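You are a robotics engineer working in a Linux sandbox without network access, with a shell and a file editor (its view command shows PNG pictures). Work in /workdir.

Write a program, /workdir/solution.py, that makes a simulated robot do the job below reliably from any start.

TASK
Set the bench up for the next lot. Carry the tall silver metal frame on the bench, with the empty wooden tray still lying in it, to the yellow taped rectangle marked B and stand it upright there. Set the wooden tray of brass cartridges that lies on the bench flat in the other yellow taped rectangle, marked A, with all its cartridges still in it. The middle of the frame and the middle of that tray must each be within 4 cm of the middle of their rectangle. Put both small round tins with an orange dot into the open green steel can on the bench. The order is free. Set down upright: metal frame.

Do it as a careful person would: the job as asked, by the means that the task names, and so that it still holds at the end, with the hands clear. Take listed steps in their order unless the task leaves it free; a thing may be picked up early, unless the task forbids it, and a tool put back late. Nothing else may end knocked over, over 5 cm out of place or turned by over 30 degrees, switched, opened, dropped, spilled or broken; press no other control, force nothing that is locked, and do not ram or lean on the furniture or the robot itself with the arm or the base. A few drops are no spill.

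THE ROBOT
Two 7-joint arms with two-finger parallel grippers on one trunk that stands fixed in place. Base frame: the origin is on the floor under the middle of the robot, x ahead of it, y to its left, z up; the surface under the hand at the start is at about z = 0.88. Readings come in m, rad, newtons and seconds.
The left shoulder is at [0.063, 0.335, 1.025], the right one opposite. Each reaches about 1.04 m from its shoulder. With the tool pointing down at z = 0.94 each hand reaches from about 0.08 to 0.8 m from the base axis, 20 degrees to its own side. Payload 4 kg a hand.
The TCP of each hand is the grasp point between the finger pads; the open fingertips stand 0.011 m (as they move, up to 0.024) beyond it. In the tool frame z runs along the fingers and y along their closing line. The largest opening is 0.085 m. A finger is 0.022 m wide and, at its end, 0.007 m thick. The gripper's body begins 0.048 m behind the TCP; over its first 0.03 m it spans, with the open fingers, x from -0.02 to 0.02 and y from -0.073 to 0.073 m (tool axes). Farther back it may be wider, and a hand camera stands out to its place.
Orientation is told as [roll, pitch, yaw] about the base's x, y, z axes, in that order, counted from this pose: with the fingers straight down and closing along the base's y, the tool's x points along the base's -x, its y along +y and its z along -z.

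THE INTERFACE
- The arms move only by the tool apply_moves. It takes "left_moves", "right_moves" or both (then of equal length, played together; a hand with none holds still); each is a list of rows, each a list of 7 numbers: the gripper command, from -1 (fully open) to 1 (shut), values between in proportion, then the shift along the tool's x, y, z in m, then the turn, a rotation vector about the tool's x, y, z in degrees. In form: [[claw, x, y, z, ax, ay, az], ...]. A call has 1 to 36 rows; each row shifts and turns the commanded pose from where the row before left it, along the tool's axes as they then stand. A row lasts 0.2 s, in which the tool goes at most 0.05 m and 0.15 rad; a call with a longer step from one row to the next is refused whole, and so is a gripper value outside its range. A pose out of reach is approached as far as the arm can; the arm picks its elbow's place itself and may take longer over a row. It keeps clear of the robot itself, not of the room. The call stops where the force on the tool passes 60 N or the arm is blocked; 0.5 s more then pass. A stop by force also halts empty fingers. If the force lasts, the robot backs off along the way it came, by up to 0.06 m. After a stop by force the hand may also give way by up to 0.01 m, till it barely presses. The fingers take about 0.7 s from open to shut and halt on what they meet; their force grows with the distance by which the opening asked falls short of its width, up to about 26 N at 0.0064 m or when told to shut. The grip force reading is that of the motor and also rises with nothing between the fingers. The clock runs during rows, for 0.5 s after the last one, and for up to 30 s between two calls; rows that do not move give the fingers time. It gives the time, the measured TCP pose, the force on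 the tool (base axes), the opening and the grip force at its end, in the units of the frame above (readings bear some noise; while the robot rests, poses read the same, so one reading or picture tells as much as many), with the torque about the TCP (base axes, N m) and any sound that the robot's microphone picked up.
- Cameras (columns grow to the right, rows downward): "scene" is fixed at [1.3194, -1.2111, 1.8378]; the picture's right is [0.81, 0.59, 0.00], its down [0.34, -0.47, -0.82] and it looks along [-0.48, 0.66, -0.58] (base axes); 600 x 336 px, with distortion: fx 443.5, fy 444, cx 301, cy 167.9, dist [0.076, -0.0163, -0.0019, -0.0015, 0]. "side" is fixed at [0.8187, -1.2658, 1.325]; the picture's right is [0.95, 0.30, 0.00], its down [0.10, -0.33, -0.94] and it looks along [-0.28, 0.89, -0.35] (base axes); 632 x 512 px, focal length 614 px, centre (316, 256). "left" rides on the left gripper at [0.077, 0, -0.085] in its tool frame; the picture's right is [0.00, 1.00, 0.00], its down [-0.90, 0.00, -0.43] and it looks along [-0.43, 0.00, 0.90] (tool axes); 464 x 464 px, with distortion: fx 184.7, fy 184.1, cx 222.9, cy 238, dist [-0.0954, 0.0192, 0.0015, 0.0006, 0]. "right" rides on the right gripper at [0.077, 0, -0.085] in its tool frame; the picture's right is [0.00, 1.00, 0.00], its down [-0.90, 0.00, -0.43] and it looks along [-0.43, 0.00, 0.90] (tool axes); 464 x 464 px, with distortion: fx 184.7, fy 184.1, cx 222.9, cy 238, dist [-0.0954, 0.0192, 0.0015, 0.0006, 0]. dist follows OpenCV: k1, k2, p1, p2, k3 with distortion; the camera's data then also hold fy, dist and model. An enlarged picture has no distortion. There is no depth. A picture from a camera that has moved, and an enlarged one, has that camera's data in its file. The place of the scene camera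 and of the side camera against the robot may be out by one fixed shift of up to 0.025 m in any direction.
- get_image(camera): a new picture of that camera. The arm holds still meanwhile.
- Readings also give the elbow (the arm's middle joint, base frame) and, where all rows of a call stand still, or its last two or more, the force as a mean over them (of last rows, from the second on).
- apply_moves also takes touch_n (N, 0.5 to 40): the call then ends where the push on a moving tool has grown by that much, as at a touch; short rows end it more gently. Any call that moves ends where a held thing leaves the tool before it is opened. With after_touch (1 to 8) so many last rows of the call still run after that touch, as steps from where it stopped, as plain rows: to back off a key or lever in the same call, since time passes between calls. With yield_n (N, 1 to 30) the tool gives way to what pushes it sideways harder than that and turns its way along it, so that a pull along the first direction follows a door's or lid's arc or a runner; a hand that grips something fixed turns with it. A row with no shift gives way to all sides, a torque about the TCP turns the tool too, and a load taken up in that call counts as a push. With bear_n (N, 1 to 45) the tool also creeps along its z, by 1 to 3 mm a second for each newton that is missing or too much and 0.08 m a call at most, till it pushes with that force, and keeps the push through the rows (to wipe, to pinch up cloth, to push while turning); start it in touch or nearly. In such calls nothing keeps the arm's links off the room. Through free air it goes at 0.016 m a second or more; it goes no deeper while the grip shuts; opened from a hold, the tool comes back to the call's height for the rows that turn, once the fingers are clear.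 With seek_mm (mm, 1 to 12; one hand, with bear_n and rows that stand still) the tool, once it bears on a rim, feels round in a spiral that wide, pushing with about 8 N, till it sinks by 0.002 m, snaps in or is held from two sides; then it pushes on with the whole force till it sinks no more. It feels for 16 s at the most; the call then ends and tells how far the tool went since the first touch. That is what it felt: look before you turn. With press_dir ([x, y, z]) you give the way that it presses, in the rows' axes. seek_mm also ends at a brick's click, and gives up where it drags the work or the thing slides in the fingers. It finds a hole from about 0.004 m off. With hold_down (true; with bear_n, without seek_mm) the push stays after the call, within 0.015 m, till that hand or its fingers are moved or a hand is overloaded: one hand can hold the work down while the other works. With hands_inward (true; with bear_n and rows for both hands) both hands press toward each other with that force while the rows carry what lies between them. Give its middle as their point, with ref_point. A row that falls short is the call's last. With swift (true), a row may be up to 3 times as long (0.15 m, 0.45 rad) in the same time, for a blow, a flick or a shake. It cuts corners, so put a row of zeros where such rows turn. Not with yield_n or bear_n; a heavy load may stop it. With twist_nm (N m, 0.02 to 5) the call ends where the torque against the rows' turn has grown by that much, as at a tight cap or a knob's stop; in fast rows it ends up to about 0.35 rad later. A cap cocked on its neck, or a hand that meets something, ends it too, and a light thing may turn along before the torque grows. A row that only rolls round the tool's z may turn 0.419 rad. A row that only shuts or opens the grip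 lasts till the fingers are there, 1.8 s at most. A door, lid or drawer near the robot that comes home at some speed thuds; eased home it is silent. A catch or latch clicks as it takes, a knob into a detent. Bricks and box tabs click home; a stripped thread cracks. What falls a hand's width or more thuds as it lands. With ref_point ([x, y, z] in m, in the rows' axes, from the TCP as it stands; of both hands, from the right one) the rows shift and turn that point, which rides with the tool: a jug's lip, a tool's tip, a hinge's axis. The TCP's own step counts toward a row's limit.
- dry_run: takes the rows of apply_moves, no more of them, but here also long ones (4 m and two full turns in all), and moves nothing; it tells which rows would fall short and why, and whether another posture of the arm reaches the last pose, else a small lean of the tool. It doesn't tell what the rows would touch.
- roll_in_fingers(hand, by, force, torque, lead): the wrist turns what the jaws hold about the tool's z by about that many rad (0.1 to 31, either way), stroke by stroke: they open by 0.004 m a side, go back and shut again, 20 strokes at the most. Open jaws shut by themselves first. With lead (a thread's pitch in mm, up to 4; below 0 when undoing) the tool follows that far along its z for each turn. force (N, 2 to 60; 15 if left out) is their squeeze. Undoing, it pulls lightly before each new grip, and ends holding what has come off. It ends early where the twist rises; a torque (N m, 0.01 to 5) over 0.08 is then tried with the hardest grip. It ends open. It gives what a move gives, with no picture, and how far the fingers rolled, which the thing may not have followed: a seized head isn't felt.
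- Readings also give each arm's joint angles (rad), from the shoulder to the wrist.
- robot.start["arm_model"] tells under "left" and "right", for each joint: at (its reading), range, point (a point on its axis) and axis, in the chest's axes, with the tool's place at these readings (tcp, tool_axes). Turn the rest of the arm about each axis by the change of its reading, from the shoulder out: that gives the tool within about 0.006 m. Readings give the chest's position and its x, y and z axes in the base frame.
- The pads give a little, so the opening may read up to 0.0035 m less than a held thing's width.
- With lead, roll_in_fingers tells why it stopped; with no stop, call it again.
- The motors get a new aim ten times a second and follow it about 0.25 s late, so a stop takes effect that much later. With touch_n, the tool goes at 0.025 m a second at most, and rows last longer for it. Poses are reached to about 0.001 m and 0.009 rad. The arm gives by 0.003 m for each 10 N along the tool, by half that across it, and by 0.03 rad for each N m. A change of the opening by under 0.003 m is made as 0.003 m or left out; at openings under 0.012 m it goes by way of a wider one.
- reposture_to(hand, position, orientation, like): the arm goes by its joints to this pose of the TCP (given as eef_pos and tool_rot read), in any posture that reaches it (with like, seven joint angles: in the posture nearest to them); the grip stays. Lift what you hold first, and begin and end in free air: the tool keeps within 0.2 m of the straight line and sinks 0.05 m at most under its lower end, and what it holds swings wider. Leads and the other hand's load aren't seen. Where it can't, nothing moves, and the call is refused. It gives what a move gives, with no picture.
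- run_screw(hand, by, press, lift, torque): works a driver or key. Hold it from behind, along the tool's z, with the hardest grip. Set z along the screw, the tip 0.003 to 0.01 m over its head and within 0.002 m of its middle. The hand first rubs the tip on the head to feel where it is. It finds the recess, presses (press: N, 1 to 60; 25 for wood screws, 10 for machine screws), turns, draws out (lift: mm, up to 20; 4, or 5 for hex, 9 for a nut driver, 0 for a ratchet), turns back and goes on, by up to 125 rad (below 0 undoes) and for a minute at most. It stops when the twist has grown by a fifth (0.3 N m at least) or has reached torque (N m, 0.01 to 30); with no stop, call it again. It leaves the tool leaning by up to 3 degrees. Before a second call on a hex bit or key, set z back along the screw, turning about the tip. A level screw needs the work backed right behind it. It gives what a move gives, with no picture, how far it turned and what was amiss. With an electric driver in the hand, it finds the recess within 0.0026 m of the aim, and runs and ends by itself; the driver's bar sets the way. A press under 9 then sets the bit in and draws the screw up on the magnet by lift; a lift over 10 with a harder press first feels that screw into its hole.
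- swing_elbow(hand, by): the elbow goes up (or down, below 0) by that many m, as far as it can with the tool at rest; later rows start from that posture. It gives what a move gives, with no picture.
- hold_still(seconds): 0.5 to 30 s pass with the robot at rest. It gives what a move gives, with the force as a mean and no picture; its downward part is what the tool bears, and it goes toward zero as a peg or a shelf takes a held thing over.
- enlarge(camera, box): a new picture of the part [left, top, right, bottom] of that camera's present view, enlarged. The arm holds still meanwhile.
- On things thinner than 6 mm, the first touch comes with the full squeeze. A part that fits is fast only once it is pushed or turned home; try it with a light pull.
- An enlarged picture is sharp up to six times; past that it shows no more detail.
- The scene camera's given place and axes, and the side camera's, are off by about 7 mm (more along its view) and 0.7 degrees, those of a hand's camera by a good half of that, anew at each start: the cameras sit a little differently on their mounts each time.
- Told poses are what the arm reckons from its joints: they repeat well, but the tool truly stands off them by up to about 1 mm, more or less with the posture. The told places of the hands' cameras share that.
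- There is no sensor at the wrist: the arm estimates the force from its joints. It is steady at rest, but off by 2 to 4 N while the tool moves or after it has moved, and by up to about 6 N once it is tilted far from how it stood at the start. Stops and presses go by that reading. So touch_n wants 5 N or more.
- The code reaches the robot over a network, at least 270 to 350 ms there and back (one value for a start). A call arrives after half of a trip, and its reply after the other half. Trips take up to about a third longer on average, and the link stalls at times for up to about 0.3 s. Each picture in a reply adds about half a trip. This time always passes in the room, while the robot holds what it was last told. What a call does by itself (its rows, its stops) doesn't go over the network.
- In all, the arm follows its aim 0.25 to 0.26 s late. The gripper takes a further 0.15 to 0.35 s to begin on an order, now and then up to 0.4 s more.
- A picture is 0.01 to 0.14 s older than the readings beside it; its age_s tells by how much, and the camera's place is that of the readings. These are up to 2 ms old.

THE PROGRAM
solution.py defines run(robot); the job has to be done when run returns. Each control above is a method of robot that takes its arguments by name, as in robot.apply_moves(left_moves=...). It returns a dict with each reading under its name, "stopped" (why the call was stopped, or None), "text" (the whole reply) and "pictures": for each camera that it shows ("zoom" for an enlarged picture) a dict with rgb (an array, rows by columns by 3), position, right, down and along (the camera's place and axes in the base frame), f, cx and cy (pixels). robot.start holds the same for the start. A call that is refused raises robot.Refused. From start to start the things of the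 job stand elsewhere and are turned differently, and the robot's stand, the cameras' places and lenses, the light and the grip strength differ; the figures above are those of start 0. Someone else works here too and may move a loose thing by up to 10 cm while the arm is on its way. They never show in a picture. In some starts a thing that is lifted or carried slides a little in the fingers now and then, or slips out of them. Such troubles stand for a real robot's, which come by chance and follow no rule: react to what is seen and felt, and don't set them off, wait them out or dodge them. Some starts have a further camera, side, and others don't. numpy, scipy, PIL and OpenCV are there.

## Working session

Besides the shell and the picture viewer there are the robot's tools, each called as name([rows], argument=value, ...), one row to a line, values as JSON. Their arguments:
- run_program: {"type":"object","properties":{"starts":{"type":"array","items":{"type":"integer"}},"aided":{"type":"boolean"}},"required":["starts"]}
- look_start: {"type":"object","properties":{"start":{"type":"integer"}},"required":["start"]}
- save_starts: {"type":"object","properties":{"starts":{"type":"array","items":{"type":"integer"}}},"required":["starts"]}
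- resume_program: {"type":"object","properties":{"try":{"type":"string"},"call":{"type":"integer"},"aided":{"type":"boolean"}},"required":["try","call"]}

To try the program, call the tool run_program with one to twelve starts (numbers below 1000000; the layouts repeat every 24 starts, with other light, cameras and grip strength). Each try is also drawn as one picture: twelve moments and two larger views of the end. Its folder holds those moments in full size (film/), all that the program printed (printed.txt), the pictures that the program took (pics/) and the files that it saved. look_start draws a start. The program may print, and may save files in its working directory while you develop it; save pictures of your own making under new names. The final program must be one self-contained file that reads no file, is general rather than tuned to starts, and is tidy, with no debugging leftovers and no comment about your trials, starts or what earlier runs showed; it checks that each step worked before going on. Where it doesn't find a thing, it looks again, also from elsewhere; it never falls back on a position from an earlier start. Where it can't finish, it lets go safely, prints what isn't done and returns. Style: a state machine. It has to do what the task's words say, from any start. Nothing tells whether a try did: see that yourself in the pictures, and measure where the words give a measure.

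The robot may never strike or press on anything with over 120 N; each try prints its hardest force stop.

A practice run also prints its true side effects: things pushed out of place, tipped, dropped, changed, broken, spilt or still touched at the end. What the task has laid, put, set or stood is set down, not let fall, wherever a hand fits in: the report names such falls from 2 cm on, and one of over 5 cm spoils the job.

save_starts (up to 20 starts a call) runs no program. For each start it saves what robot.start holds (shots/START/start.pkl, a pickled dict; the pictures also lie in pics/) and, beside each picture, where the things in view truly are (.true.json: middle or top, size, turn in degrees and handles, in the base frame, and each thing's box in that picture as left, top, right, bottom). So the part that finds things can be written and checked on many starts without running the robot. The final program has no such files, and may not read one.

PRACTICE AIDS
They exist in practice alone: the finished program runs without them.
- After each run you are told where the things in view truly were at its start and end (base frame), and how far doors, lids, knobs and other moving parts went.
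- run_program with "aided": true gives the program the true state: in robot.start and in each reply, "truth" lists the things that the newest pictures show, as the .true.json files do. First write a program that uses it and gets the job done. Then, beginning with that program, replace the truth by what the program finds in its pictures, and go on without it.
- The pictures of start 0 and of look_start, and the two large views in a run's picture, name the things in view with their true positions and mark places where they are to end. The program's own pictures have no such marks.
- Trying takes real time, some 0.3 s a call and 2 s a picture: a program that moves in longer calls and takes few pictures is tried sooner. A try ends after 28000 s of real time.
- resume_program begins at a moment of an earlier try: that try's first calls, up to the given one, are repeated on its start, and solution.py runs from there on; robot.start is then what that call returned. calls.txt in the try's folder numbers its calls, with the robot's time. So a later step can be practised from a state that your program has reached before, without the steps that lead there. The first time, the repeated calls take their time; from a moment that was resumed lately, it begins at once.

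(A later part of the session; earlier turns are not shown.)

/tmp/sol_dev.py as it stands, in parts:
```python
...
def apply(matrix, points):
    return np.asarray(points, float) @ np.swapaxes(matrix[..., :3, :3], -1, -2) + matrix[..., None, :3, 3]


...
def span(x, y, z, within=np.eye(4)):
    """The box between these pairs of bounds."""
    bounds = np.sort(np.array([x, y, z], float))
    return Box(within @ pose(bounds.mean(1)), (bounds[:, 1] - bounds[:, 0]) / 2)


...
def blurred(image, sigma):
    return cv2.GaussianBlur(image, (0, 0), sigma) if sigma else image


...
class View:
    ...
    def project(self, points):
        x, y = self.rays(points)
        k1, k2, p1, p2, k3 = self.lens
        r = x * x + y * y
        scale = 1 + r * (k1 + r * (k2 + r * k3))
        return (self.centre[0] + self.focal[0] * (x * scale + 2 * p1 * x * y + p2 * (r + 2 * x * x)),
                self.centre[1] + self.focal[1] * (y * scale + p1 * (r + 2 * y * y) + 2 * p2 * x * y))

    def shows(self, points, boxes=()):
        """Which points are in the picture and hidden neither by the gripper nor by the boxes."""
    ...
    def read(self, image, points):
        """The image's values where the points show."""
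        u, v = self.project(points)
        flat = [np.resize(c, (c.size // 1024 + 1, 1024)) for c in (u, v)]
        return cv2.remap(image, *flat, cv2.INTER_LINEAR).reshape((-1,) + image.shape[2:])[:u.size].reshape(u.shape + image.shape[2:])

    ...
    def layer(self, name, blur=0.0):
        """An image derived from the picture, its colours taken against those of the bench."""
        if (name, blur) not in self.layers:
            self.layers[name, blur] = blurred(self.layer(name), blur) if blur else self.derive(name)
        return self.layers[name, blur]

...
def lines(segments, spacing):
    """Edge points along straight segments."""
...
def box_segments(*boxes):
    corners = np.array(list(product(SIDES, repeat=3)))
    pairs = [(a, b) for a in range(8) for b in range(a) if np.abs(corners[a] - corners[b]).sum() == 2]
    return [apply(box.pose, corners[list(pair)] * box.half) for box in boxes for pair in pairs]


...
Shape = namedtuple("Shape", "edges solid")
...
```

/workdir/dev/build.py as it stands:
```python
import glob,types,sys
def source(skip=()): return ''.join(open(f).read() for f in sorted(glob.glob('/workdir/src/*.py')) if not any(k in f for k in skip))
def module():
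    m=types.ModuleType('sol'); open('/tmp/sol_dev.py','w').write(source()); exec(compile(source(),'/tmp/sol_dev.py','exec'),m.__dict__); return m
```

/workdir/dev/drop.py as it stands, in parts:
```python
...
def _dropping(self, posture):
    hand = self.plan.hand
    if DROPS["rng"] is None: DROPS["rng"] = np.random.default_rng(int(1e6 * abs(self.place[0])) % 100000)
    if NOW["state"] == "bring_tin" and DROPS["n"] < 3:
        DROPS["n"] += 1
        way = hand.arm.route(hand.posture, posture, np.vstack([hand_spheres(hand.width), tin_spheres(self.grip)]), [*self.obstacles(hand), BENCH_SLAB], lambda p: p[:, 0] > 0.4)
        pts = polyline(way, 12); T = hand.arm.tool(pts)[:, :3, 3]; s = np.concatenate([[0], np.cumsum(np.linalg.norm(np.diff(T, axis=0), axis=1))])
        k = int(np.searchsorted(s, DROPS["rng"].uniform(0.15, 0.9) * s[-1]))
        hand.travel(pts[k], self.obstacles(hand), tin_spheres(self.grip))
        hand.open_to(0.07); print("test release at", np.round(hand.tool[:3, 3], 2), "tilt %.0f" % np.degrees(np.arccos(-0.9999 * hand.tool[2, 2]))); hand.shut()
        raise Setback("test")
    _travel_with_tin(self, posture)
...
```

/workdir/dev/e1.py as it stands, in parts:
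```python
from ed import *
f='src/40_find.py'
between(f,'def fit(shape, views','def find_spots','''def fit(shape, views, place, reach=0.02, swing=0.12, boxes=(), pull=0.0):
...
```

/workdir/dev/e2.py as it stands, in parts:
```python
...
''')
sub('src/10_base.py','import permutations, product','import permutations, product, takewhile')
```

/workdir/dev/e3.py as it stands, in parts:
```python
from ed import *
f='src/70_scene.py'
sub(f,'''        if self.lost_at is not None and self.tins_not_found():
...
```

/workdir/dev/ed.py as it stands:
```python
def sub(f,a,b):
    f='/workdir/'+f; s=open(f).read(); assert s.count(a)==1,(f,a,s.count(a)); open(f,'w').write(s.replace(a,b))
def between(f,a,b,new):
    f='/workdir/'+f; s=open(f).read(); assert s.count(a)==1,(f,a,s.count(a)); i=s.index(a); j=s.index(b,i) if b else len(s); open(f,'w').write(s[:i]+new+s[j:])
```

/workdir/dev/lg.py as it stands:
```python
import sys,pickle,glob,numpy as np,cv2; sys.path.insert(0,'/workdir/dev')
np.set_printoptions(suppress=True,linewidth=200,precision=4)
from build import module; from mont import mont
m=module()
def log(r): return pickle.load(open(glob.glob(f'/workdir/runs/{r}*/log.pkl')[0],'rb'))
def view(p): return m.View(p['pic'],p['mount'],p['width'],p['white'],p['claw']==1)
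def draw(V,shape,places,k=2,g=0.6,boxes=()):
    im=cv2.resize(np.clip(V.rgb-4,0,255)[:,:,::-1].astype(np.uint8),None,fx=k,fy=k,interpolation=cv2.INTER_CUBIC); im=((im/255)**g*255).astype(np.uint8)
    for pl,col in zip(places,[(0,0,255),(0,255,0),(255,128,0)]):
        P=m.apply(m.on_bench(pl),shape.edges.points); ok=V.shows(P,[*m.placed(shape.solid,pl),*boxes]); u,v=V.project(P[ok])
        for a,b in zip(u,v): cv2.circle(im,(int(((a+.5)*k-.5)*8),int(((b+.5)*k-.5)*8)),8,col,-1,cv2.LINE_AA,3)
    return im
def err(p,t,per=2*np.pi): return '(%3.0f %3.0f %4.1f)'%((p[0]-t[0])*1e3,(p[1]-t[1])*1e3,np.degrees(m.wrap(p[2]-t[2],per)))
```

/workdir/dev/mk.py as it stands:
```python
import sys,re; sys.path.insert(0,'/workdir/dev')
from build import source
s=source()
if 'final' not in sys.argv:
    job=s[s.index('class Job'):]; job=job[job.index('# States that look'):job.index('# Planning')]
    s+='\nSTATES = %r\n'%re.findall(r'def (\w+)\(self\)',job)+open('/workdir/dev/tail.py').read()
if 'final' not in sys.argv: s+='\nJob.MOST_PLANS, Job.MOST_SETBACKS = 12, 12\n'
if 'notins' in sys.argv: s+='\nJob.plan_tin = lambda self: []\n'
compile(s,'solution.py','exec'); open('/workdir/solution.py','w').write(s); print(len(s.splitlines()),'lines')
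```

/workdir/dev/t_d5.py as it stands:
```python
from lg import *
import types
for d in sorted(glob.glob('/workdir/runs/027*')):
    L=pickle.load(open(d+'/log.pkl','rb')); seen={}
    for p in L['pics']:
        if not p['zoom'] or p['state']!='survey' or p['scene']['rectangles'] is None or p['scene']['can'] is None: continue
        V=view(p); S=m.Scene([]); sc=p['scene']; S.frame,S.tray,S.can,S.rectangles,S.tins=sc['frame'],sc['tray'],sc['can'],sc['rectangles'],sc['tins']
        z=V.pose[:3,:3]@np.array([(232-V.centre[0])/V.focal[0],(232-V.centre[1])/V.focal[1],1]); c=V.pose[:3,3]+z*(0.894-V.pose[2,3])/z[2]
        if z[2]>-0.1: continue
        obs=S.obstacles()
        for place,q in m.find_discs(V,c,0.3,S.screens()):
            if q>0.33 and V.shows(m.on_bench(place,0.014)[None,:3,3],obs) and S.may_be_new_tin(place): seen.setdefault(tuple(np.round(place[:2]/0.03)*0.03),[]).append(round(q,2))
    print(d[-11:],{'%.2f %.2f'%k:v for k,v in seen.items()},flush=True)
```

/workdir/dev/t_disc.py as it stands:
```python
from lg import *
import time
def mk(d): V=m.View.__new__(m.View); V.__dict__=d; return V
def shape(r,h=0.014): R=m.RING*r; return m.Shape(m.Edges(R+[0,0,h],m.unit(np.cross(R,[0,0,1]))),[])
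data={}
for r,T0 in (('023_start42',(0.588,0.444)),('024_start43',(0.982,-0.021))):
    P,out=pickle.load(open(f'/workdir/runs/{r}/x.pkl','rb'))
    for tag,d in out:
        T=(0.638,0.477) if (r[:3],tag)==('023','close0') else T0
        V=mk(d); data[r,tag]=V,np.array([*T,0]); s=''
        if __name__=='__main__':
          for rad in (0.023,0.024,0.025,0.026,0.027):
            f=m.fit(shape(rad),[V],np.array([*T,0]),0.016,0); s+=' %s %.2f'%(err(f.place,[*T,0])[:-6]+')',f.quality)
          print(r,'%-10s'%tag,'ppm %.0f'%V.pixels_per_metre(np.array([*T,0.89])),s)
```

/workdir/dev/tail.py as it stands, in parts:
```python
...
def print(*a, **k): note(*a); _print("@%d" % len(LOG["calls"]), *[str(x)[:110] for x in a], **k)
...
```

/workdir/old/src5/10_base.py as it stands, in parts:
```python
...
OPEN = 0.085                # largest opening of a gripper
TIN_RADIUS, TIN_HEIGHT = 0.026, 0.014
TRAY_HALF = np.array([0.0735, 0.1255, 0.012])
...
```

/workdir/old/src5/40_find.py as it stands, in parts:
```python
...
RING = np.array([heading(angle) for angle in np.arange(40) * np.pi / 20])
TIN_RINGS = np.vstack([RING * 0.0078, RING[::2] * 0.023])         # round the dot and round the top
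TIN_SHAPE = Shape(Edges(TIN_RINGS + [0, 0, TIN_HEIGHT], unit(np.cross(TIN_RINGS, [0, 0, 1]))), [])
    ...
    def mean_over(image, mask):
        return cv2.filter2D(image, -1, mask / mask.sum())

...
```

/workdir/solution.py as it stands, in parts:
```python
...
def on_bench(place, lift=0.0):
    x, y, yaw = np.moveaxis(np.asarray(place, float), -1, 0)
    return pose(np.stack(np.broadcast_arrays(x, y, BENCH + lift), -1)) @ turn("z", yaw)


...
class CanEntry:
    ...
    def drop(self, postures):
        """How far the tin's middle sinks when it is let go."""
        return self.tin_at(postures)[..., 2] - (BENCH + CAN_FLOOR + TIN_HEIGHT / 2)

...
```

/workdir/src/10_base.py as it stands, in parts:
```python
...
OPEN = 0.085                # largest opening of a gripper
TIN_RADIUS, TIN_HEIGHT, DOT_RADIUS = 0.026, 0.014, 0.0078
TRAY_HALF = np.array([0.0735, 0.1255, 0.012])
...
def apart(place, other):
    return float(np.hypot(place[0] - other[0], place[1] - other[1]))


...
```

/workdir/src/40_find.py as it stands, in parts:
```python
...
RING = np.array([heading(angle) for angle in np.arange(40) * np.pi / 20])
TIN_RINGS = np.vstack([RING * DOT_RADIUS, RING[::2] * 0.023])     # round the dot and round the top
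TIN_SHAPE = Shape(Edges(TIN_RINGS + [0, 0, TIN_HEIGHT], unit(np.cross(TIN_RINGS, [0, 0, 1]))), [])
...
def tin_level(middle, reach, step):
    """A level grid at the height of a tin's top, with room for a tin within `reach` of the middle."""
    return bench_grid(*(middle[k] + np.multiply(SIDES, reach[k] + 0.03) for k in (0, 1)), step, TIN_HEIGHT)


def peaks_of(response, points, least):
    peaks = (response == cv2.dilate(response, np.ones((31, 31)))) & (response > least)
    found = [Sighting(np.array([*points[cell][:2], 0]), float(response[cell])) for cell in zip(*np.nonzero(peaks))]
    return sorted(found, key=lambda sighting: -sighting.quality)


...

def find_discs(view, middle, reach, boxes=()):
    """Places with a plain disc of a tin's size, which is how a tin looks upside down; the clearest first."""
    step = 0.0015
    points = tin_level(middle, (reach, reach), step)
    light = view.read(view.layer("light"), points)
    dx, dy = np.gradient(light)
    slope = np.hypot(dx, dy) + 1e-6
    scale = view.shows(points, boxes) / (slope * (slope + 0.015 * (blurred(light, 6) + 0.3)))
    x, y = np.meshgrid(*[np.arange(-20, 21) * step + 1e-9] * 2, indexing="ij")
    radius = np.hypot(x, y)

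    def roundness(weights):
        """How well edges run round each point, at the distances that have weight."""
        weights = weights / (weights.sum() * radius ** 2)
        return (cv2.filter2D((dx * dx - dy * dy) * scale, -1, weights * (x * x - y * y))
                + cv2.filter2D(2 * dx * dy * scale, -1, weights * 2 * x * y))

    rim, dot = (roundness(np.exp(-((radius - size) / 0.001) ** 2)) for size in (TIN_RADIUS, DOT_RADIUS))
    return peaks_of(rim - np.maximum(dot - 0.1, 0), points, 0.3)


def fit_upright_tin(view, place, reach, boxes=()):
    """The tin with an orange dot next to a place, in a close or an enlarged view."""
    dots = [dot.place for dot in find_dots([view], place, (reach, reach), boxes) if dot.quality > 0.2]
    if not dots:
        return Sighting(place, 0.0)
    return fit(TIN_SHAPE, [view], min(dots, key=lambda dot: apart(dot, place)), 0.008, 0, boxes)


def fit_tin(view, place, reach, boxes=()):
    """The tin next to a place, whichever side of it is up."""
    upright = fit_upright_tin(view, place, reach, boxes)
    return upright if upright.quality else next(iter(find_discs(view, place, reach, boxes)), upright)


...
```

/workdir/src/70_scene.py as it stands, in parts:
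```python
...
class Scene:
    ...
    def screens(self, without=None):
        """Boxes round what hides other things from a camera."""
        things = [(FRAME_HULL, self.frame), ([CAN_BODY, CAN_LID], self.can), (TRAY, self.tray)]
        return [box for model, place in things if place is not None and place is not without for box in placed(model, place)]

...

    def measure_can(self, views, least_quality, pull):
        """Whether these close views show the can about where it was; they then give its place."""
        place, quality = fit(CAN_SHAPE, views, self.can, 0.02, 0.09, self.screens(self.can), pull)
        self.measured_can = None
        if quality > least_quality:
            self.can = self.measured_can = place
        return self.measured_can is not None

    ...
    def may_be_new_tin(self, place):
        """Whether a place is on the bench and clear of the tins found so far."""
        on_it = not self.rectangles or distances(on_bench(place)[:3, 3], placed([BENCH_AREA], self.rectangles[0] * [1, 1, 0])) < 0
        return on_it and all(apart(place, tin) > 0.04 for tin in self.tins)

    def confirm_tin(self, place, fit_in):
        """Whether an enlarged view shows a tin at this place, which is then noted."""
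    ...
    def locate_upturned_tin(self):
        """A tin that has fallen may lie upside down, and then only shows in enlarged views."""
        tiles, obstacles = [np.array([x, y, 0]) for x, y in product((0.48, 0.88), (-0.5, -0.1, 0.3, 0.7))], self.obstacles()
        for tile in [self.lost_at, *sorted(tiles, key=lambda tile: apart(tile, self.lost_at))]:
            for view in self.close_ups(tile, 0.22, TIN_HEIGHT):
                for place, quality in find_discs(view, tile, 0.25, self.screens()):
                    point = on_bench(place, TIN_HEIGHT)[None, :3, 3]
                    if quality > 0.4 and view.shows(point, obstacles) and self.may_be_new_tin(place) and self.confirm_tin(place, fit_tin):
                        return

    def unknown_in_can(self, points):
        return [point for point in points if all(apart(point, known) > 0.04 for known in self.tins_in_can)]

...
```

```bash
cd /workdir/dev; cat > e4.py <<'E'
from ed import *
f='src/40_find.py'
between(f,'def find_discs','def fit_upright_tin','''def find_discs(view, middle, reach, boxes=()):
    """Places with a disc of a tin's size and no coloured dot, which is how a tin looks upside down; the clearest first."""
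    step = 0.0015
    points = tin_level(middle, (reach, reach), step)
    x, y = np.meshgrid(*[np.arange(-20, 21) * step] * 2, indexing="ij")
    radius, angle = np.hypot(x, y), np.arctan2(y, x)
    light = view.read(view.layer("light"), points)
    dx, dy = np.gradient(light)
    slope = np.hypot(dx, dy) + 1e-6
    scale = view.shows(points, boxes) / (slope * (slope + 0.015 * (blurred(light, 6) + 0.3)))
    rim = np.exp(-((radius - TIN_RADIUS) / 0.001) ** 2)
    roundness = (cv2.filter2D((dx * dx - dy * dy) * scale, -1, rim * np.cos(2 * angle))
                 + cv2.filter2D(2 * dx * dy * scale, -1, rim * np.sin(2 * angle))) / rim.sum()
    tint = np.diff(np.log(view.read(view.rgb, points) + 1), axis=2)
    dotted = np.linalg.norm(mean_over(tint, radius < 0.007) - mean_over(tint, (radius > 0.012) & (radius < 0.022)), axis=2)
    return peaks_of(roundness - 2 * np.maximum(dotted - 0.06, 0), points, 0.3)


''')
sub(f,'RING * DOT_RADIUS, RING[::2] * 0.023])     #','RING * 0.0078, RING[::2] * 0.023])         #')
sub('src/10_base.py','TIN_RADIUS, TIN_HEIGHT, DOT_RADIUS = 0.026, 0.014, 0.0078','TIN_RADIUS, TIN_HEIGHT = 0.026, 0.014')
E
python3 e4.py; python3 t_d5.py; cat > t_d6.py <<'E'
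from t_disc import *
for key,(V,T) in data.items(): print(key,[(round(q,2),'*' if m.apart(p,T)<0.025 else p[:2]) for p,q in m.find_discs(V,T,0.1)[:2]])
E
python3 t_d6.py
```

```text
027_start24 {'0.33 0.30': [0.39, 0.38, 0.36, 0.38], '0.42 0.39': [0.37, 0.35], '0.48 0.36': [0.86, 0.78], '0.63 0.81': [0.34], '0.63 0.30': [0.64, 0.65, 0.63, 0.62]}
027_start25 {'0.48 0.30': [0.34, 0.35], '0.54 0.48': [0.41, 0.39, 0.39], '0.72 0.78': [0.34, 0.34, 0.34], '0.54 0.30': [0.34, 0.36, 0.34], '0.57 0.48': [0.4], '0.69 0.87': [0.33]}
027_start27 {'0.54 0.42': [0.37, 0.75, 0.76, 0.76, 0.71], '0.69 0.81': [0.33]}
027_start29 {'0.48 0.39': [0.38], '0.36 0.30': [0.38, 0.37], '0.93 0.72': [0.34]}
027_start31 {'0.51 0.51': [0.37], '0.66 0.87': [0.33], '0.93 0.75': [0.37]}
027_start33 {'0.39 -0.42': [0.35], '0.33 -0.51': [0.34], '0.36 -0.57': [0.34]}
027_start36 {'0.72 0.87': [0.34], '0.60 0.42': [0.39, 0.43, 0.4], '0.69 0.42': [0.33, 0.33, 0.35, 0.35, 0.35, 0.36, 0.34], '1.08 0.75': [0.38, 0.36, 0.38, 0.36], '0.75 0.78': [0.33, 0.33], '0.66 0.30': [0.39], '1.14 0.75': [0.34, 0.33]}
027_start38 {'0.42 0.21': [0.37, 0.36], '0.57 0.27': [0.34, 0.34, 0.34], '0.57 0.45': [0.4, 0.41]}
('023_start42', 'left') [(0.34, array([0.7175, 0.365 ])), (0.32, '*')]
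('023_start42', 'left0.3') [(0.59, '*'), (0.35, array([0.7175, 0.365 ]))]
('023_start42', 'left0.2') [(0.61, '*'), (0.31, array([0.692, 0.449]))]
('023_start42', 'left0.07') [(0.65, '*'), (0.31, array([0.6935, 0.449 ]))]
('023_start42', 'right') [(0.42, '*')]
('023_start42', 'right0.3') [(0.61, '*'), (0.33, array([0.6935, 0.422 ]))]
('023_start42', 'right0.2') [(0.61, '*'), (0.35, array([0.692, 0.422]))]
('023_start42', 'right0.07') [(0.62, '*'), (0.34, array([0.692, 0.422]))]
('023_start42', 'close1') [(0.91, '*')]
('023_start42', 'close0.55') [(0.91, '*'), (0.34, array([0.6365, 0.4325]))]
('023_start42', 'close0') [(0.73, '*'), (0.34, array([0.6355, 0.443 ]))]
('024_start43', 'left') [(0.55, '*'), (0.3, array([ 0.996 , -0.0715]))]
('024_start43', 'left0.3') [(0.51, '*')]
('024_start43', 'left0.2') [(0.46, '*')]
('024_start43', 'left0.07') [(0.45, '*')]
('024_start43', 'right') [(0.32, array([ 1.0095, -0.0685]))]
('024_start43', 'right0.3') [(0.41, '*'), (0.36, array([1.0545, 0.0965]))]
('024_start43', 'right0.2') [(0.41, '*'), (0.4, array([1.0545, 0.095 ]))]
('024_start43', 'right0.07') [(0.42, '*'), (0.37, array([1.053, 0.095]))]
```

```bash
cd /workdir/dev; cat > e5.py <<'E'
from ed import *
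f='src/40_find.py'
sub(f,'np.maximum(dotted - 0.06, 0), points, 0.3)','np.maximum(dotted - 0.06, 0), points, 0.45)')
sub(f,'''    upright = fit_upright_tin(view, place, reach, boxes)
    return upright if upright.quality else next(iter(find_discs(view, place, reach, boxes)), upright)
''','''    return max([fit_upright_tin(view, place, reach, boxes), *find_discs(view, place, reach, boxes)], key=lambda found: found.quality)
''')
f='src/70_scene.py'
between(f,'                for place, quality in find_discs','    def unknown_in_can','''                for place, _ in find_discs(view, tile, 0.25, self.screens()):
                    in_the_open = view.shows(on_bench([place], TIN_HEIGHT)[:, :3, 3], obstacles).all()
                    if in_the_open and self.may_be_new_tin(place) and self.confirm_tin(place, fit_tin):
                        return

''')
sub('dev/drop.py','lambda p: p[:, 0] > 0.4)','lambda p: p[:, 0] > min(0.4, self.place[0] - 0.02))')
sub('dev/drop.py','DROPS["n"] < 3','DROPS["n"] < 2')
E
python3 e5.py; cd ..; python3 dev/mk.py; cat dev/drop.py >> solution.py
```

```text
1745 lines
```

run_program(starts=[24,26,27,29,33,35,37,41], aided=true)

```text
start 24: the program ran to its end; ended at 455 s after 300 calls; force stops 0; side effects: desiccant was dropped, not set down; orange-dot desiccant tin was let fall 21 cm into its place; picture: runs/028_start24/film.png
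truly, at the start (base frame, m): metal frame middle [0.376, -0.264, 1.045], turned 88.0 degrees; taped spot B top [0.75, 0.02, 0.88], turned -90.0 degrees; part-filled wooden tray middle [0.466, -0.674, 0.893], turned 122.0 degrees; taped spot A top [0.75, -0.25, 0.88], turned -90.0 degrees; orange-dot desiccant tin middle [0.42, 0.379, 0.887], turned 87.0 degrees; orange-dot desiccant tin middle [0.33, 0.29, 0.887], turned 123.0 degrees; empty wooden tray middle [0.376, -0.264, 0.897], turned 88.0 degrees
truly, at the end (base frame, m): metal frame middle [0.376, -0.264, 1.045], turned 88.0 degrees; taped spot B top [0.75, 0.02, 0.88], turned -90.0 degrees; part-filled wooden tray middle [0.466, -0.674, 0.893], turned 122.0 degrees; taped spot A top [0.75, -0.25, 0.88], turned -90.0 degrees; orange-dot desiccant tin middle [0.404, -0.1, 0.906], turned 87.0 degrees; orange-dot desiccant tin middle [0.85, 0.175, 0.891], turned 18.0 degrees
truly, parts that move: can lid turns from 0 (shut) to 103 (open) degrees: 103 at the start, 103 to 103 on the way, 103 at the end; bench scale tare button slides from 0 (shut) to 2 (open) mm: -0 at the start, -0 to -0 on the way, -0 at the end; left bench drawer slides from 0 (shut) to 360 (open) mm: 0 at the start, 0 to 0 on the way, 0 at the end; can latch turns from 0 (shut) to 70 (open) degrees: -0 at the start, -0 to -0 on the way, -0 at the end
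@36 test release at [0.57 0.34 1.07] tilt 10
@37 Setback in bring_tin: test
@93 upturned search 14 calls []
@115 upturned search 9 calls []
@141 upturned search 13 calls []
@160 upturned search 6 calls []
@174 bring_tin heard: thud
@174 test release at [0.77 0.22 1.13] tilt 27
@175 Setback in bring_tin: test
@234 upturned search 14 calls []
@256 upturned search 9 calls []
@282 upturned search 13 calls []
@300 upturned search 5 calls []
@300 Not done: the frame is not seen standing in B
@300 Not done: the tray of cartridges is not seen lying in A
@300 Not done: not both tins are seen in the can
real 415 cpu 73

start 26: the program ran to its end; ended at 379 s after 158 calls; force stops 0; side effects: none; picture: runs/028_start26/film.png
truly, at the start (base frame, m): metal frame middle [0.422, 0.072, 1.045], turned 53.0 degrees; taped spot B top [0.75, 0.07, 0.88], turned -90.0 degrees; part-filled wooden tray middle [0.402, -0.443, 0.893], turned -143.0 degrees; taped spot A top [0.75, -0.2, 0.88], turned -90.0 degrees; orange-dot desiccant tin middle [0.374, 0.261, 0.887], turned -60.0 degrees; orange-dot desiccant tin middle [0.325, 0.344, 0.887], turned 74.0 degrees; empty wooden tray middle [0.422, 0.072, 0.897], turned 53.0 degrees
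truly, at the end (base frame, m): metal frame middle [0.422, 0.072, 1.045], turned 53.0 degrees; taped spot B top [0.75, 0.07, 0.88], turned -90.0 degrees; part-filled wooden tray middle [0.402, -0.443, 0.893], turned -143.0 degrees; taped spot A top [0.75, -0.2, 0.88], turned -90.0 degrees; orange-dot desiccant tin middle [0.747, 0.288, 0.891], turned 20.0 degrees; lot 2208 steel can top [0.75, 0.31, 0.883], turned 90.0 degrees; orange-dot desiccant tin middle [0.693, 0.287, 0.891], turned 119.0 degrees
truly, parts that move: bench scale tare button slides from 0 (shut) to 2 (open) mm: -0 at the start, -0 to -0 on the way, -0 at the end; left bench drawer slides from 0 (shut) to 360 (open) mm: 0 at the start, 0 to 0 on the way, 0 at the end; can lid turns from 0 (shut) to 103 (open) degrees: 103 at the start, 103 to 103 on the way, 103 at the end; can latch turns from 0 (shut) to 70 (open) degrees: -0 at the start, -0 to -0 on the way, -0 at the end
@32 bring_tin heard: thud
@32 test release at [0.43 0.33 1.07] tilt 9
@33 Setback in bring_tin: test
@58 bring_tin heard: thud
@58 test release at [0.5  0.3  1.07] tilt 7
@59 Setback in bring_tin: test
@84 Setback in bring_tin: stopped in row 8 (left hand): the held thing left the tool; the commanded pose is now th
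@158 Not done: the frame is not seen standing in B
@158 Not done: the tray of cartridges is not seen lying in A
real 319 cpu 68

start 27: the program ran to its end; ended at 345 s after 161 calls; force stops 0; side effects: none; picture: runs/028_start27/film.png
truly, at the start (base frame, m): metal frame middle [0.543, 0.007, 1.045], turned 71.0 degrees; taped spot B top [0.8, 0.02, 0.88], turned -90.0 degrees; part-filled wooden tray middle [0.466, -0.415, 0.893], turned -173.0 degrees; taped spot A top [0.8, -0.25, 0.88], turned -90.0 degrees; orange-dot desiccant tin middle [0.408, 0.352, 0.887], turned 129.0 degrees; lot 2208 steel can top [0.8, 0.26, 0.883], turned 90.0 degrees; orange-dot desiccant tin middle [0.561, 0.449, 0.887], turned 72.0 degrees; empty wooden tray middle [0.543, 0.007, 0.897], turned 71.0 degrees; brass cartridge middle [0.452, -0.308, 0.893], turned -80.0 degrees; brass cartridge middle [0.455, -0.329, 0.893], turned -80.0 degrees; brass cartridge middle [0.458, -0.351, 0.893], turned -80.0 degrees
truly, at the end (base frame, m): metal frame middle [0.543, 0.007, 1.045], turned 71.0 degrees; taped spot B top [0.8, 0.02, 0.88], turned -90.0 degrees; part-filled wooden tray middle [0.466, -0.415, 0.893], turned -173.0 degrees; taped spot A top [0.8, -0.25, 0.88], turned -90.0 degrees; orange-dot desiccant tin middle [0.796, 0.24, 0.891], turned 132.0 degrees; lot 2208 steel can top [0.8, 0.26, 0.883], turned 90.0 degrees; orange-dot desiccant tin middle [0.742, 0.24, 0.891], turned 81.0 degrees
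truly, parts that move: bench scale tare button slides from 0 (shut) to 2 (open) mm: -0 at the start, -0 to -0 on the way, -0 at the end; left bench drawer slides from 0 (shut) to 360 (open) mm: 0 at the start, 0 to 0 on the way, 0 at the end; can lid turns from 0 (shut) to 103 (open) degrees: 103 at the start, 103 to 103 on the way, 103 at the end; can latch turns from 0 (shut) to 70 (open) degrees: -0 at the start, -0 to -0 on the way, -0 at the end
@33 bring_tin heard: click, thud
@33 test release at [0.69 0.39 1.13] tilt 21
@34 Setback in bring_tin: test
@79 upturned search 2 calls [[0.471, 0.388]]
@91 bring_tin heard: thud
@91 test release at [0.64 0.38 1.14] tilt 23
@92 Setback in bring_tin: test
@161 Not done: the frame is not seen standing in B
@161 Not done: the tray of cartridges is not seen lying in A
real 288 cpu 61

start 29: the program ran to its end; ended at 262 s after 120 calls; force stops 0; side effects: desiccant was dropped, not set down; orange-dot desiccant tin was let fall 23 cm into its place; picture: runs/028_start29/film.png
truly, at the start (base frame, m): metal frame middle [0.429, 0.056, 1.045], turned -134.0 degrees; taped spot B top [0.75, 0.07, 0.88], turned -90.0 degrees; part-filled wooden tray middle [0.524, -0.532, 0.893], turned -110.0 degrees; taped spot A top [0.75, -0.2, 0.88], turned -90.0 degrees; orange-dot desiccant tin middle [0.494, 0.405, 0.887], turned -12.0 degrees; lot 2208 steel can top [0.75, 0.31, 0.883], turned 90.0 degrees; orange-dot desiccant tin middle [0.367, 0.292, 0.887], turned 107.0 degrees; empty wooden tray middle [0.429, 0.056, 0.897], turned -134.0 degrees
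truly, at the end (base frame, m): metal frame middle [0.429, 0.056, 1.045], turned -134.0 degrees; taped spot B top [0.75, 0.07, 0.88], turned -90.0 degrees; part-filled wooden tray middle [0.524, -0.532, 0.893], turned -110.0 degrees; taped spot A top [0.75, -0.2, 0.88], turned -90.0 degrees; orange-dot desiccant tin middle [0.786, 0.295, 0.891], turned -136.0 degrees; lot 2208 steel can top [0.75, 0.31, 0.883], turned 90.0 degrees; orange-dot desiccant tin middle [0.721, 0.288, 0.891], turned -21.0 degrees
truly, parts that move: bench scale tare button slides from 0 (shut) to 2 (open) mm: -0 at the start, -0 to -0 on the way, -0 at the end; left bench drawer slides from 0 (shut) to 360 (open) mm: 0 at the start, 0 to 0 on the way, 0 at the end; can lid turns from 0 (shut) to 103 (open) degrees: 103 at the start, 103 to 103 on the way, 103 at the end; can latch turns from 0 (shut) to 70 (open) degrees: -0 at the start, -0 to -0 on the way, -0 at the end
@36 bring_tin heard: thud
@36 test release at [0.72 0.28 1.14] tilt 22
@37 Setback in bring_tin: test
@73 bring_tin heard: thud
@73 test release at [0.55 0.37 1.1 ] tilt 13
@74 Setback in bring_tin: test
@120 Not done: the frame is not seen standing in B
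@120 Not done: the tray of cartridges is not seen lying in A
real 230 cpu 47

start 33: the program ran to its end; ended at 448 s after 224 calls; force stops 0; side effects: none; picture: runs/028_start33/film.png
truly, at the start (base frame, m): metal frame middle [0.403, -0.196, 1.045], turned 36.0 degrees; taped spot B top [0.75, 0.07, 0.88], turned -90.0 degrees; part-filled wooden tray middle [0.416, -0.465, 0.893], turned 133.0 degrees; taped spot A top [0.75, -0.2, 0.88], turned -90.0 degrees; orange-dot desiccant tin middle [0.401, 0.065, 0.887], turned -149.0 degrees; orange-dot desiccant tin middle [0.377, 0.362, 0.887], turned 69.0 degrees; empty wooden tray middle [0.403, -0.196, 0.897], turned 36.0 degrees; brass cartridge middle [0.495, -0.391, 0.893], turned -134.0 degrees; brass cartridge middle [0.463, -0.421, 0.893], turned -134.0 degrees
truly, at the end (base frame, m): metal frame middle [0.403, -0.196, 1.045], turned 36.0 degrees; taped spot B top [0.75, 0.07, 0.88], turned -90.0 degrees; part-filled wooden tray middle [0.416, -0.465, 0.893], turned 133.0 degrees; taped spot A top [0.75, -0.2, 0.88], turned -90.0 degrees; orange-dot desiccant tin middle [0.692, 0.292, 0.891], turned -100.0 degrees; lot 2208 steel can top [0.75, 0.31, 0.883], turned 90.0 degrees; orange-dot desiccant tin middle [0.75, 0.321, 0.891], turned 31.0 degrees
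truly, parts that move: can lid turns from 0 (shut) to 103 (open) degrees: 103 at the start, 103 to 103 on the way, 103 at the end; bench scale tare button slides from 0 (shut) to 2 (open) mm: -0 at the start, -0 to -0 on the way, -0 at the end; left bench drawer slides from 0 (shut) to 360 (open) mm: 0 at the start, 0 to 0 on the way, 0 at the end; can latch turns from 0 (shut) to 70 (open) degrees: -0 at the start, -0 to -0 on the way, -0 at the end; right bench drawer slides from 0 (shut) to 360 (open) mm: 0 at the start, 0 to 0 on the way, 0 at the end
@50 bring_tin heard: thud
@50 test release at [0.45 0.36 1.06] tilt 7
@51 Setback in bring_tin: test
@107 upturned search 2 calls [[0.408, 0.386]]
@127 bring_tin heard: thud
@127 test release at [0.51 0.37 1.09] tilt 15
@128 Setback in bring_tin: test
@224 Not done: the frame is not seen standing in B
@224 Not done: the tray of cartridges is not seen lying in A
real 372 cpu 72

start 35: the program ran to its end; ended at 630 s after 260 calls; force stops 0; side effects: none; picture: runs/028_start35/film.png
truly, at the start (base frame, m): metal frame middle [0.533, 0.038, 1.045], turned -28.0 degrees; taped spot B top [0.8, 0.12, 0.88], turned -90.0 degrees; part-filled wooden tray middle [0.704, -0.395, 0.893], turned 87.0 degrees; taped spot A top [0.8, -0.15, 0.88], turned -90.0 degrees; orange-dot desiccant tin middle [0.534, 0.415, 0.887], turned -152.0 degrees; lot 2208 steel can top [0.837, 0.328, 0.883], turned 86.0 degrees; orange-dot desiccant tin middle [0.481, 0.178, 0.887], turned 3.0 degrees; empty wooden tray middle [0.533, 0.038, 0.897], turned -28.0 degrees
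truly, at the end (base frame, m): metal frame middle [0.533, 0.038, 1.045], turned -28.0 degrees; taped spot B top [0.8, 0.12, 0.88], turned -90.0 degrees; part-filled wooden tray middle [0.704, -0.395, 0.893], turned 87.0 degrees; taped spot A top [0.8, -0.15, 0.88], turned -90.0 degrees; orange-dot desiccant tin middle [0.796, 0.312, 0.891], turned 61.0 degrees; lot 2208 steel can top [0.837, 0.327, 0.883], turned 86.0 degrees; orange-dot desiccant tin middle [0.839, 0.339, 0.898], turned -114.0 degrees; bench scale tare button middle [0.662, 0.52, 0.944], slid to -0.0 (shut 0.0, open 0.002)
truly, parts that move: bench scale tare button slides from 0 (shut) to 2 (open) mm: -0 at the start, -0 to -0 on the way, -0 at the end; left bench drawer slides from 0 (shut) to 360 (open) mm: 0 at the start, 0 to 0 on the way, 0 at the end; can lid turns from 0 (shut) to 103 (open) degrees: 103 at the start, 103 to 103 on the way, 103 at the end; can latch turns from 0 (shut) to 70 (open) degrees: -0 at the start, -0 to -0 on the way, -0 at the end
@37 bring_tin heard: thud
@37 test release at [0.59 0.4  1.06] tilt 10
@38 Setback in bring_tin: test
@65 bring_tin heard: thud
@65 test release at [0.61 0.32 1.1 ] tilt 10
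@66 Setback in bring_tin: test
@91 Setback in grasp: stopped in row 2 (left hand): the force on the tool changed by as much as was asked; the com
@115 Setback in grasp: stopped in row 2 (left hand): the force on the tool changed by as much as was asked; the com
@140 Setback in grasp: stopped in row 2 (left hand): the force on the tool changed by as much as was asked; the com
@166 Setback in grasp: stopped in row 2 (left hand): the force on the tool changed by as much as was asked; the com
@260 Not done: the frame is not seen standing in B
@260 Not done: the tray of cartridges is not seen lying in A
real 537 cpu 119

start 37: the program ran to its end; ended at 407 s after 177 calls; force stops 0; side effects: none; picture: runs/028_start37/film.png
truly, at the start (base frame, m): metal frame middle [0.425, 0.117, 1.045], turned -133.0 degrees; taped spot B top [0.8, 0.12, 0.88], turned -90.0 degrees; part-filled wooden tray middle [0.59, -0.437, 0.893], turned 180.0 degrees; taped spot A top [0.8, -0.15, 0.88], turned -90.0 degrees; orange-dot desiccant tin middle [0.4, 0.416, 0.887], turned 106.0 degrees; orange-dot desiccant tin middle [0.486, 0.594, 0.887], turned -4.0 degrees; empty wooden tray middle [0.425, 0.117, 0.897], turned -133.0 degrees
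truly, at the end (base frame, m): metal frame middle [0.425, 0.117, 1.045], turned -133.0 degrees; taped spot B top [0.8, 0.12, 0.88], turned -90.0 degrees; part-filled wooden tray middle [0.59, -0.437, 0.893], turned 180.0 degrees; taped spot A top [0.8, -0.15, 0.88], turned -90.0 degrees; orange-dot desiccant tin middle [0.735, 0.328, 0.891], turned 113.0 degrees; lot 2208 steel can top [0.786, 0.342, 0.883], turned 85.0 degrees; orange-dot desiccant tin middle [0.785, 0.359, 0.891], turned 22.0 degrees
truly, parts that move: can latch turns from 0 (shut) to 70 (open) degrees: -0 at the start, -0 to -0 on the way, -0 at the end; bench scale tare button slides from 0 (shut) to 2 (open) mm: -0 at the start, -0 to -0 on the way, -0 at the end; can lid turns from 0 (shut) to 103 (open) degrees: 103 at the start, 103 to 103 on the way, 103 at the end; left bench drawer slides from 0 (shut) to 360 (open) mm: 0 at the start, 0 to 0 on the way, 0 at the end
@35 Setback in bring_tin: stopped in row 8 (left hand): the held thing left the tool; the commanded pose is now th
@58 bring_tin heard: thud
@58 test release at [0.57 0.57 1.05] tilt 9
@59 Setback in bring_tin: test
@81 Setback in bring_tin: stopped in row 6 (left hand): the held thing left the tool; the commanded pose is now th
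@106 bring_tin heard: thud
@106 test release at [0.69 0.49 1.13] tilt 21
@107 Setback in bring_tin: test
@177 Not done: the frame is not seen standing in B
@177 Not done: the tray of cartridges is not seen lying in A
real 363 cpu 74

start 41: the program ran to its end; ended at 252 s after 116 calls; force stops 0; side effects: desiccant was dropped, not set down; orange-dot desiccant tin was let fall 20 cm into its place; picture: runs/028_start41/film.png
truly, at the start (base frame, m): metal frame middle [0.441, -0.105, 1.045], turned 1.0 degrees; taped spot B top [0.75, 0.07, 0.88], turned -90.0 degrees; part-filled wooden tray middle [0.419, -0.582, 0.893], turned -91.0 degrees; taped spot A top [0.75, -0.2, 0.88], turned -90.0 degrees; orange-dot desiccant tin middle [0.475, 0.09, 0.887], turned 129.0 degrees; lot 2208 steel can top [0.808, 0.264, 0.883], turned 88.0 degrees; orange-dot desiccant tin middle [0.472, 0.408, 0.887], turned -1.0 degrees; empty wooden tray middle [0.441, -0.105, 0.897], turned 1.0 degrees
truly, at the end (base frame, m): metal frame middle [0.441, -0.105, 1.045], turned 1.0 degrees; taped spot B top [0.75, 0.07, 0.88], turned -90.0 degrees; part-filled wooden tray middle [0.419, -0.582, 0.893], turned -91.0 degrees; taped spot A top [0.75, -0.2, 0.88], turned -90.0 degrees; orange-dot desiccant tin middle [0.794, 0.277, 0.891], turned -169.0 degrees; lot 2208 steel can top [0.808, 0.264, 0.883], turned 88.0 degrees; orange-dot desiccant tin middle [0.776, 0.219, 0.891], turned 29.0 degrees
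truly, parts that move: bench scale tare button slides from 0 (shut) to 2 (open) mm: -0 at the start, -0 to -0 on the way, -0 at the end; can lid turns from 0 (shut) to 103 (open) degrees: 103 at the start, 103 to 103 on the way, 103 at the end; left bench drawer slides from 0 (shut) to 360 (open) mm: 0 at the start, 0 to 0 on the way, 0 at the end; can latch turns from 0 (shut) to 70 (open) degrees: -0 at the start, -0 to -0 on the way, -0 at the end
@39 bring_tin heard: thud
@39 test release at [0.68 0.27 1.13] tilt 20
@40 Setback in bring_tin: test
@73 bring_tin heard: thud
@73 test release at [0.62 0.13 1.09] tilt 15
@74 Setback in bring_tin: test
@116 Not done: the frame is not seen standing in B
@116 Not done: the tray of cartridges is not seen lying in A
real 223 cpu 42
```

```bash
cd /workdir/dev; sed -n '/@66/,/@200/p' ../runs/028_start35/events.txt | grep -E "plan|look|survey x" | cut -c1-130; cat > t_a.py <<'E'
from lg import *
L=log('028_start35'); ims=[]
for n in (91,115,140,166):
    st,name,kw,o=L['calls'][n-1]; print(n,np.array(o['left_eef_pos']),np.degrees(o['left_tool_rot']),np.array(o['left_contact_force']),np.array(o['left_moment']))
    p=[p for p in L['pics'] if p['n']<n][-1]; ims.append(cv2.resize(((p['pic']['rgb'][:,:,::-1]/255)**0.6*255).astype(np.uint8),(260,260),interpolation=cv2.INTER_AREA))
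print(p['scene'])
cv2.imwrite('/workdir/v/a.png',np.hstack(ims))
E
python3 t_a.py
```

```text
@79 survey x1 frame(-1 -2 1.2) tray(3 -2 0.5) can(1 -0 0.4) tin(-5 -3) tin(-6 -3) in 0
@79 plan tin 0.051 left 4.0 [0.622 0.326 0.   ] [0.622 0.326 0.   ]
@88   look tin(1 1) q0.59 shift 8
@90   look tin(1 1) q0.59 shift 0
@104 survey x1 frame(-1 -2 1.2) tray(3 -2 0.5) can(1 -0 0.4) tin(-5 -2) tin(-6 -2) in 0
@104 plan tin 0.051 left 4.4 [0.622 0.327 0.   ] [0.622 0.327 0.   ]
@112   look tin(2 2) q0.56 shift 9
@114   look tin(1 2) q0.59 shift 1
@128 survey x1 frame(-1 -2 1.2) tray(3 -2 0.5) can(1 -0 0.4) tin(-6 -2) tin(-5 -2) in 0
@128 plan tin 0.051 left 4.5 [0.622 0.327 0.   ] [0.622 0.327 0.   ]
@137   look tin(1 2) q0.61 shift 8
@139   look tin(1 1) q0.60 shift 1
@154 survey x1 frame(-1 -2 1.2) tray(3 -2 0.5) can(1 -0 0.4) tin(-4 -3) tin(-6 -3) in 0
@154 plan tin 0.051 left 5.0 [0.622 0.326 0.   ] [0.622 0.326 0.   ]
@163   look tin(1 2) q0.60 shift 8
@165   look tin(1 2) q0.57 shift 1
@179 survey x1 frame(-2 -2 1.2) tray(3 -2 0.5) can(1 -0 0.4) tin(-5 -2) tin(-6 -2) in 0
@179 plan tin 0.051 left 5.3 [0.622 0.327 0.   ] [0.622 0.327 0.   ]
@186   look tin(1 0) q0.57 shift 8
@188   look tin(1 0) q0.60 shift 1
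@213 survey x1 frame(-1 -2 1.2) tray(3 -2 0.5) can(12 1 0.2) tin(-5 -2) in 1
@213 plan tin 0.051 left 8.6 [0.476 0.176 0.   ] [0.476 0.176 0.   ]
@221   look tin(1 -0) q0.68 shift 6
@223   look tin(0 -0) q0.65 shift 0
@253 survey x1 frame(-1 -2 0.8) tray(3 -3 0.5) can(4 1 0.3) in 1
91 [0.6299 0.33   0.9592] [-0.3438 -0.6875 30.1949] [-0.3 -1.   1.4] [ 0.16 -0.01 -0.09]
115 [0.6298 0.3306 0.9591] [-0.4011 -0.8021 30.0803] [0.1 0.  1.6] [ 0.1   0.05 -0.03]
140 [0.6293 0.3299 0.959 ] [-0.4011 -0.6303 29.7938] [ 0.4 -0.1  2.4] [ 0.07  0.21 -0.11]
166 [0.6295 0.3303 0.9587] [-0.4011 -1.0313 30.023 ] [0.2 1.3 1.8] [-0.08  0.08  0.01]
{'frame': array([0.5317, 0.0359, 2.6746]), 'tray': array([ 0.7069, -0.3974,  1.527 ]), 'can': array([ 0.838 ,  0.3278, -0.0726]), 'tins': [array([0.4766, 0.1754, 0.    ]), array([0.6222, 0.3264, 0.    ])], 'inside': [], 'place': array([0.6294, 0.3306, 0.    ]), 'rectangles': [array([0.8 , 0.12, 0.  ]), array([ 0.8 , -0.15,  0.  ])], 'spots': {'B': array([0.8 , 0.12, 0.  ]), 'A': array([ 0.8 , -0.15,  0.  ])}}
```

View /workdir/v/a.png

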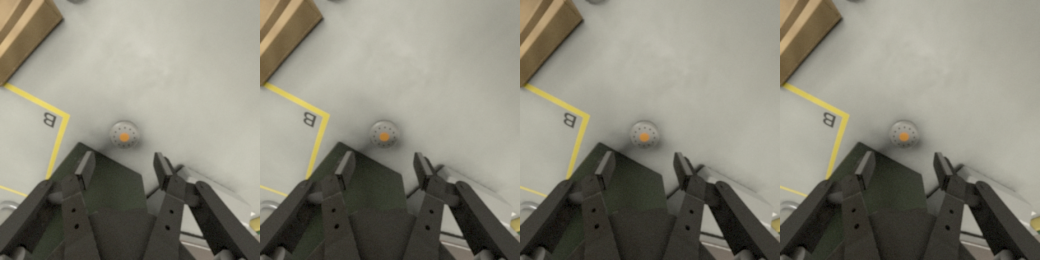

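```bash
cd /workdir/dev; cat > t_a.py <<'E'
from lg import *
ims=[]
K=m.span((-0.165,-0.147),(-0.03,0.03),(0.12,0.16))
for r in ('026_start42','026_start30','026_start31'):
    L=log(r)
    for p in [p for p in L['pics'] if p['state']=='measure_can']:
        V=view(p); T=p['truth']['can'][0]; sh=m.Shape(m.lines(m.box_segments(K),0.008),[])
        im=draw(V,sh,[T],5,0.4); u,v=V.project(m.apply(m.on_bench(T),[[-0.15,0,0.13]])[0]); u,v=int(u*5),int(v*5)
        im=cv2.copyMakeBorder(im,300,300,300,300,0); ims.append(cv2.resize(im[v+50:v+550,u+50:u+550],(330,330),interpolation=cv2.INTER_AREA))
cv2.imwrite('/workdir/v/a.png',np.vstack([np.hstack(ims[:3]),np.hstack(ims[3:6])]))
E
python3 t_a.py
```

```text
Traceback (most recent call last):
  File "/workdir/dev/t_a.py", line 10, in <module>
    cv2.imwrite('/workdir/v/a.png',np.vstack([np.hstack(ims[:3]),np.hstack(ims[3:6])]))
                                   ~~~~~~~~~^^^^^^^^^^^^^^^^^^^^^^^^^^^^^^^^^^^^^^^^^^
ValueError: all the input array dimensions except for the concatenation axis must match exactly, but along dimension 1, the array at index 0 has size 990 and the array at index 1 has size 330
```

View /workdir/v/a.png

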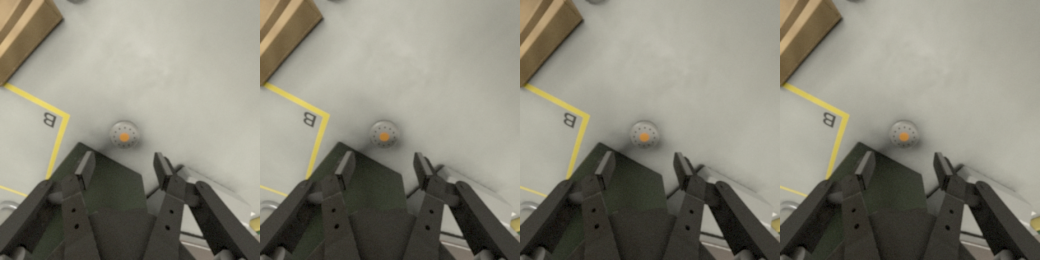

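```bash
cd /workdir/dev; sed -i 's/^cv2.imwrite.*/cv2.imwrite("\/workdir\/v\/a.png",np.hstack(ims[:3]))/; s/026_start31/026_start32/' t_a.py; python3 t_a.py; grep -h "views [12]" ../runs/026*/events.txt | cut -c1-70 | head -30
```

```text
@23   fit can(4 1 -0.1) q0.82 views 1
@35   fit can(0 -0 0.2) q0.70 views 1
@65   fit can(8 0 -0.1) q0.53 views 1
@28   fit can(1 3 1.6) q0.58 views 2
@45   fit can(3 1 0.2) q0.54 views 1
@83   fit can(3 1 -0.2) q0.30 views 1
@24   fit can(3 2 -0.5) q0.65 views 2
@57   fit can(3 0 -0.4) q0.65 views 1
@87   fit can(6 -1 -0.1) q0.64 views 1
@28   fit can(1 -1 -0.3) q0.58 views 2
@46   fit can(-0 -0 -0.2) q0.53 views 1
@79   fit can(-0 -0 -0.2) q0.54 views 1
@28   fit can(2 4 0.9) q0.63 views 2
@68   fit can(0 1 0.4) q0.57 views 1
@105   fit can(0 0 0.6) q0.34 views 1
@22   fit can(1 0 -0.3) q0.75 views 1
@58   fit can(2 0 -0.8) q0.65 views 1
@91   fit can(6 -0 -0.7) q0.66 views 1
@25   fit can(1 0 -0.4) q0.58 views 2
@76   fit can(-2 -0 0.2) q0.75 views 1
@115   fit can(-2 -1 0.4) q0.52 views 1
@22   fit can(2 2 -0.2) q0.80 views 1
@35   fit can(4 2 -0.1) q0.73 views 1
@70   fit can(6 2 -0.1) q0.68 views 1
```

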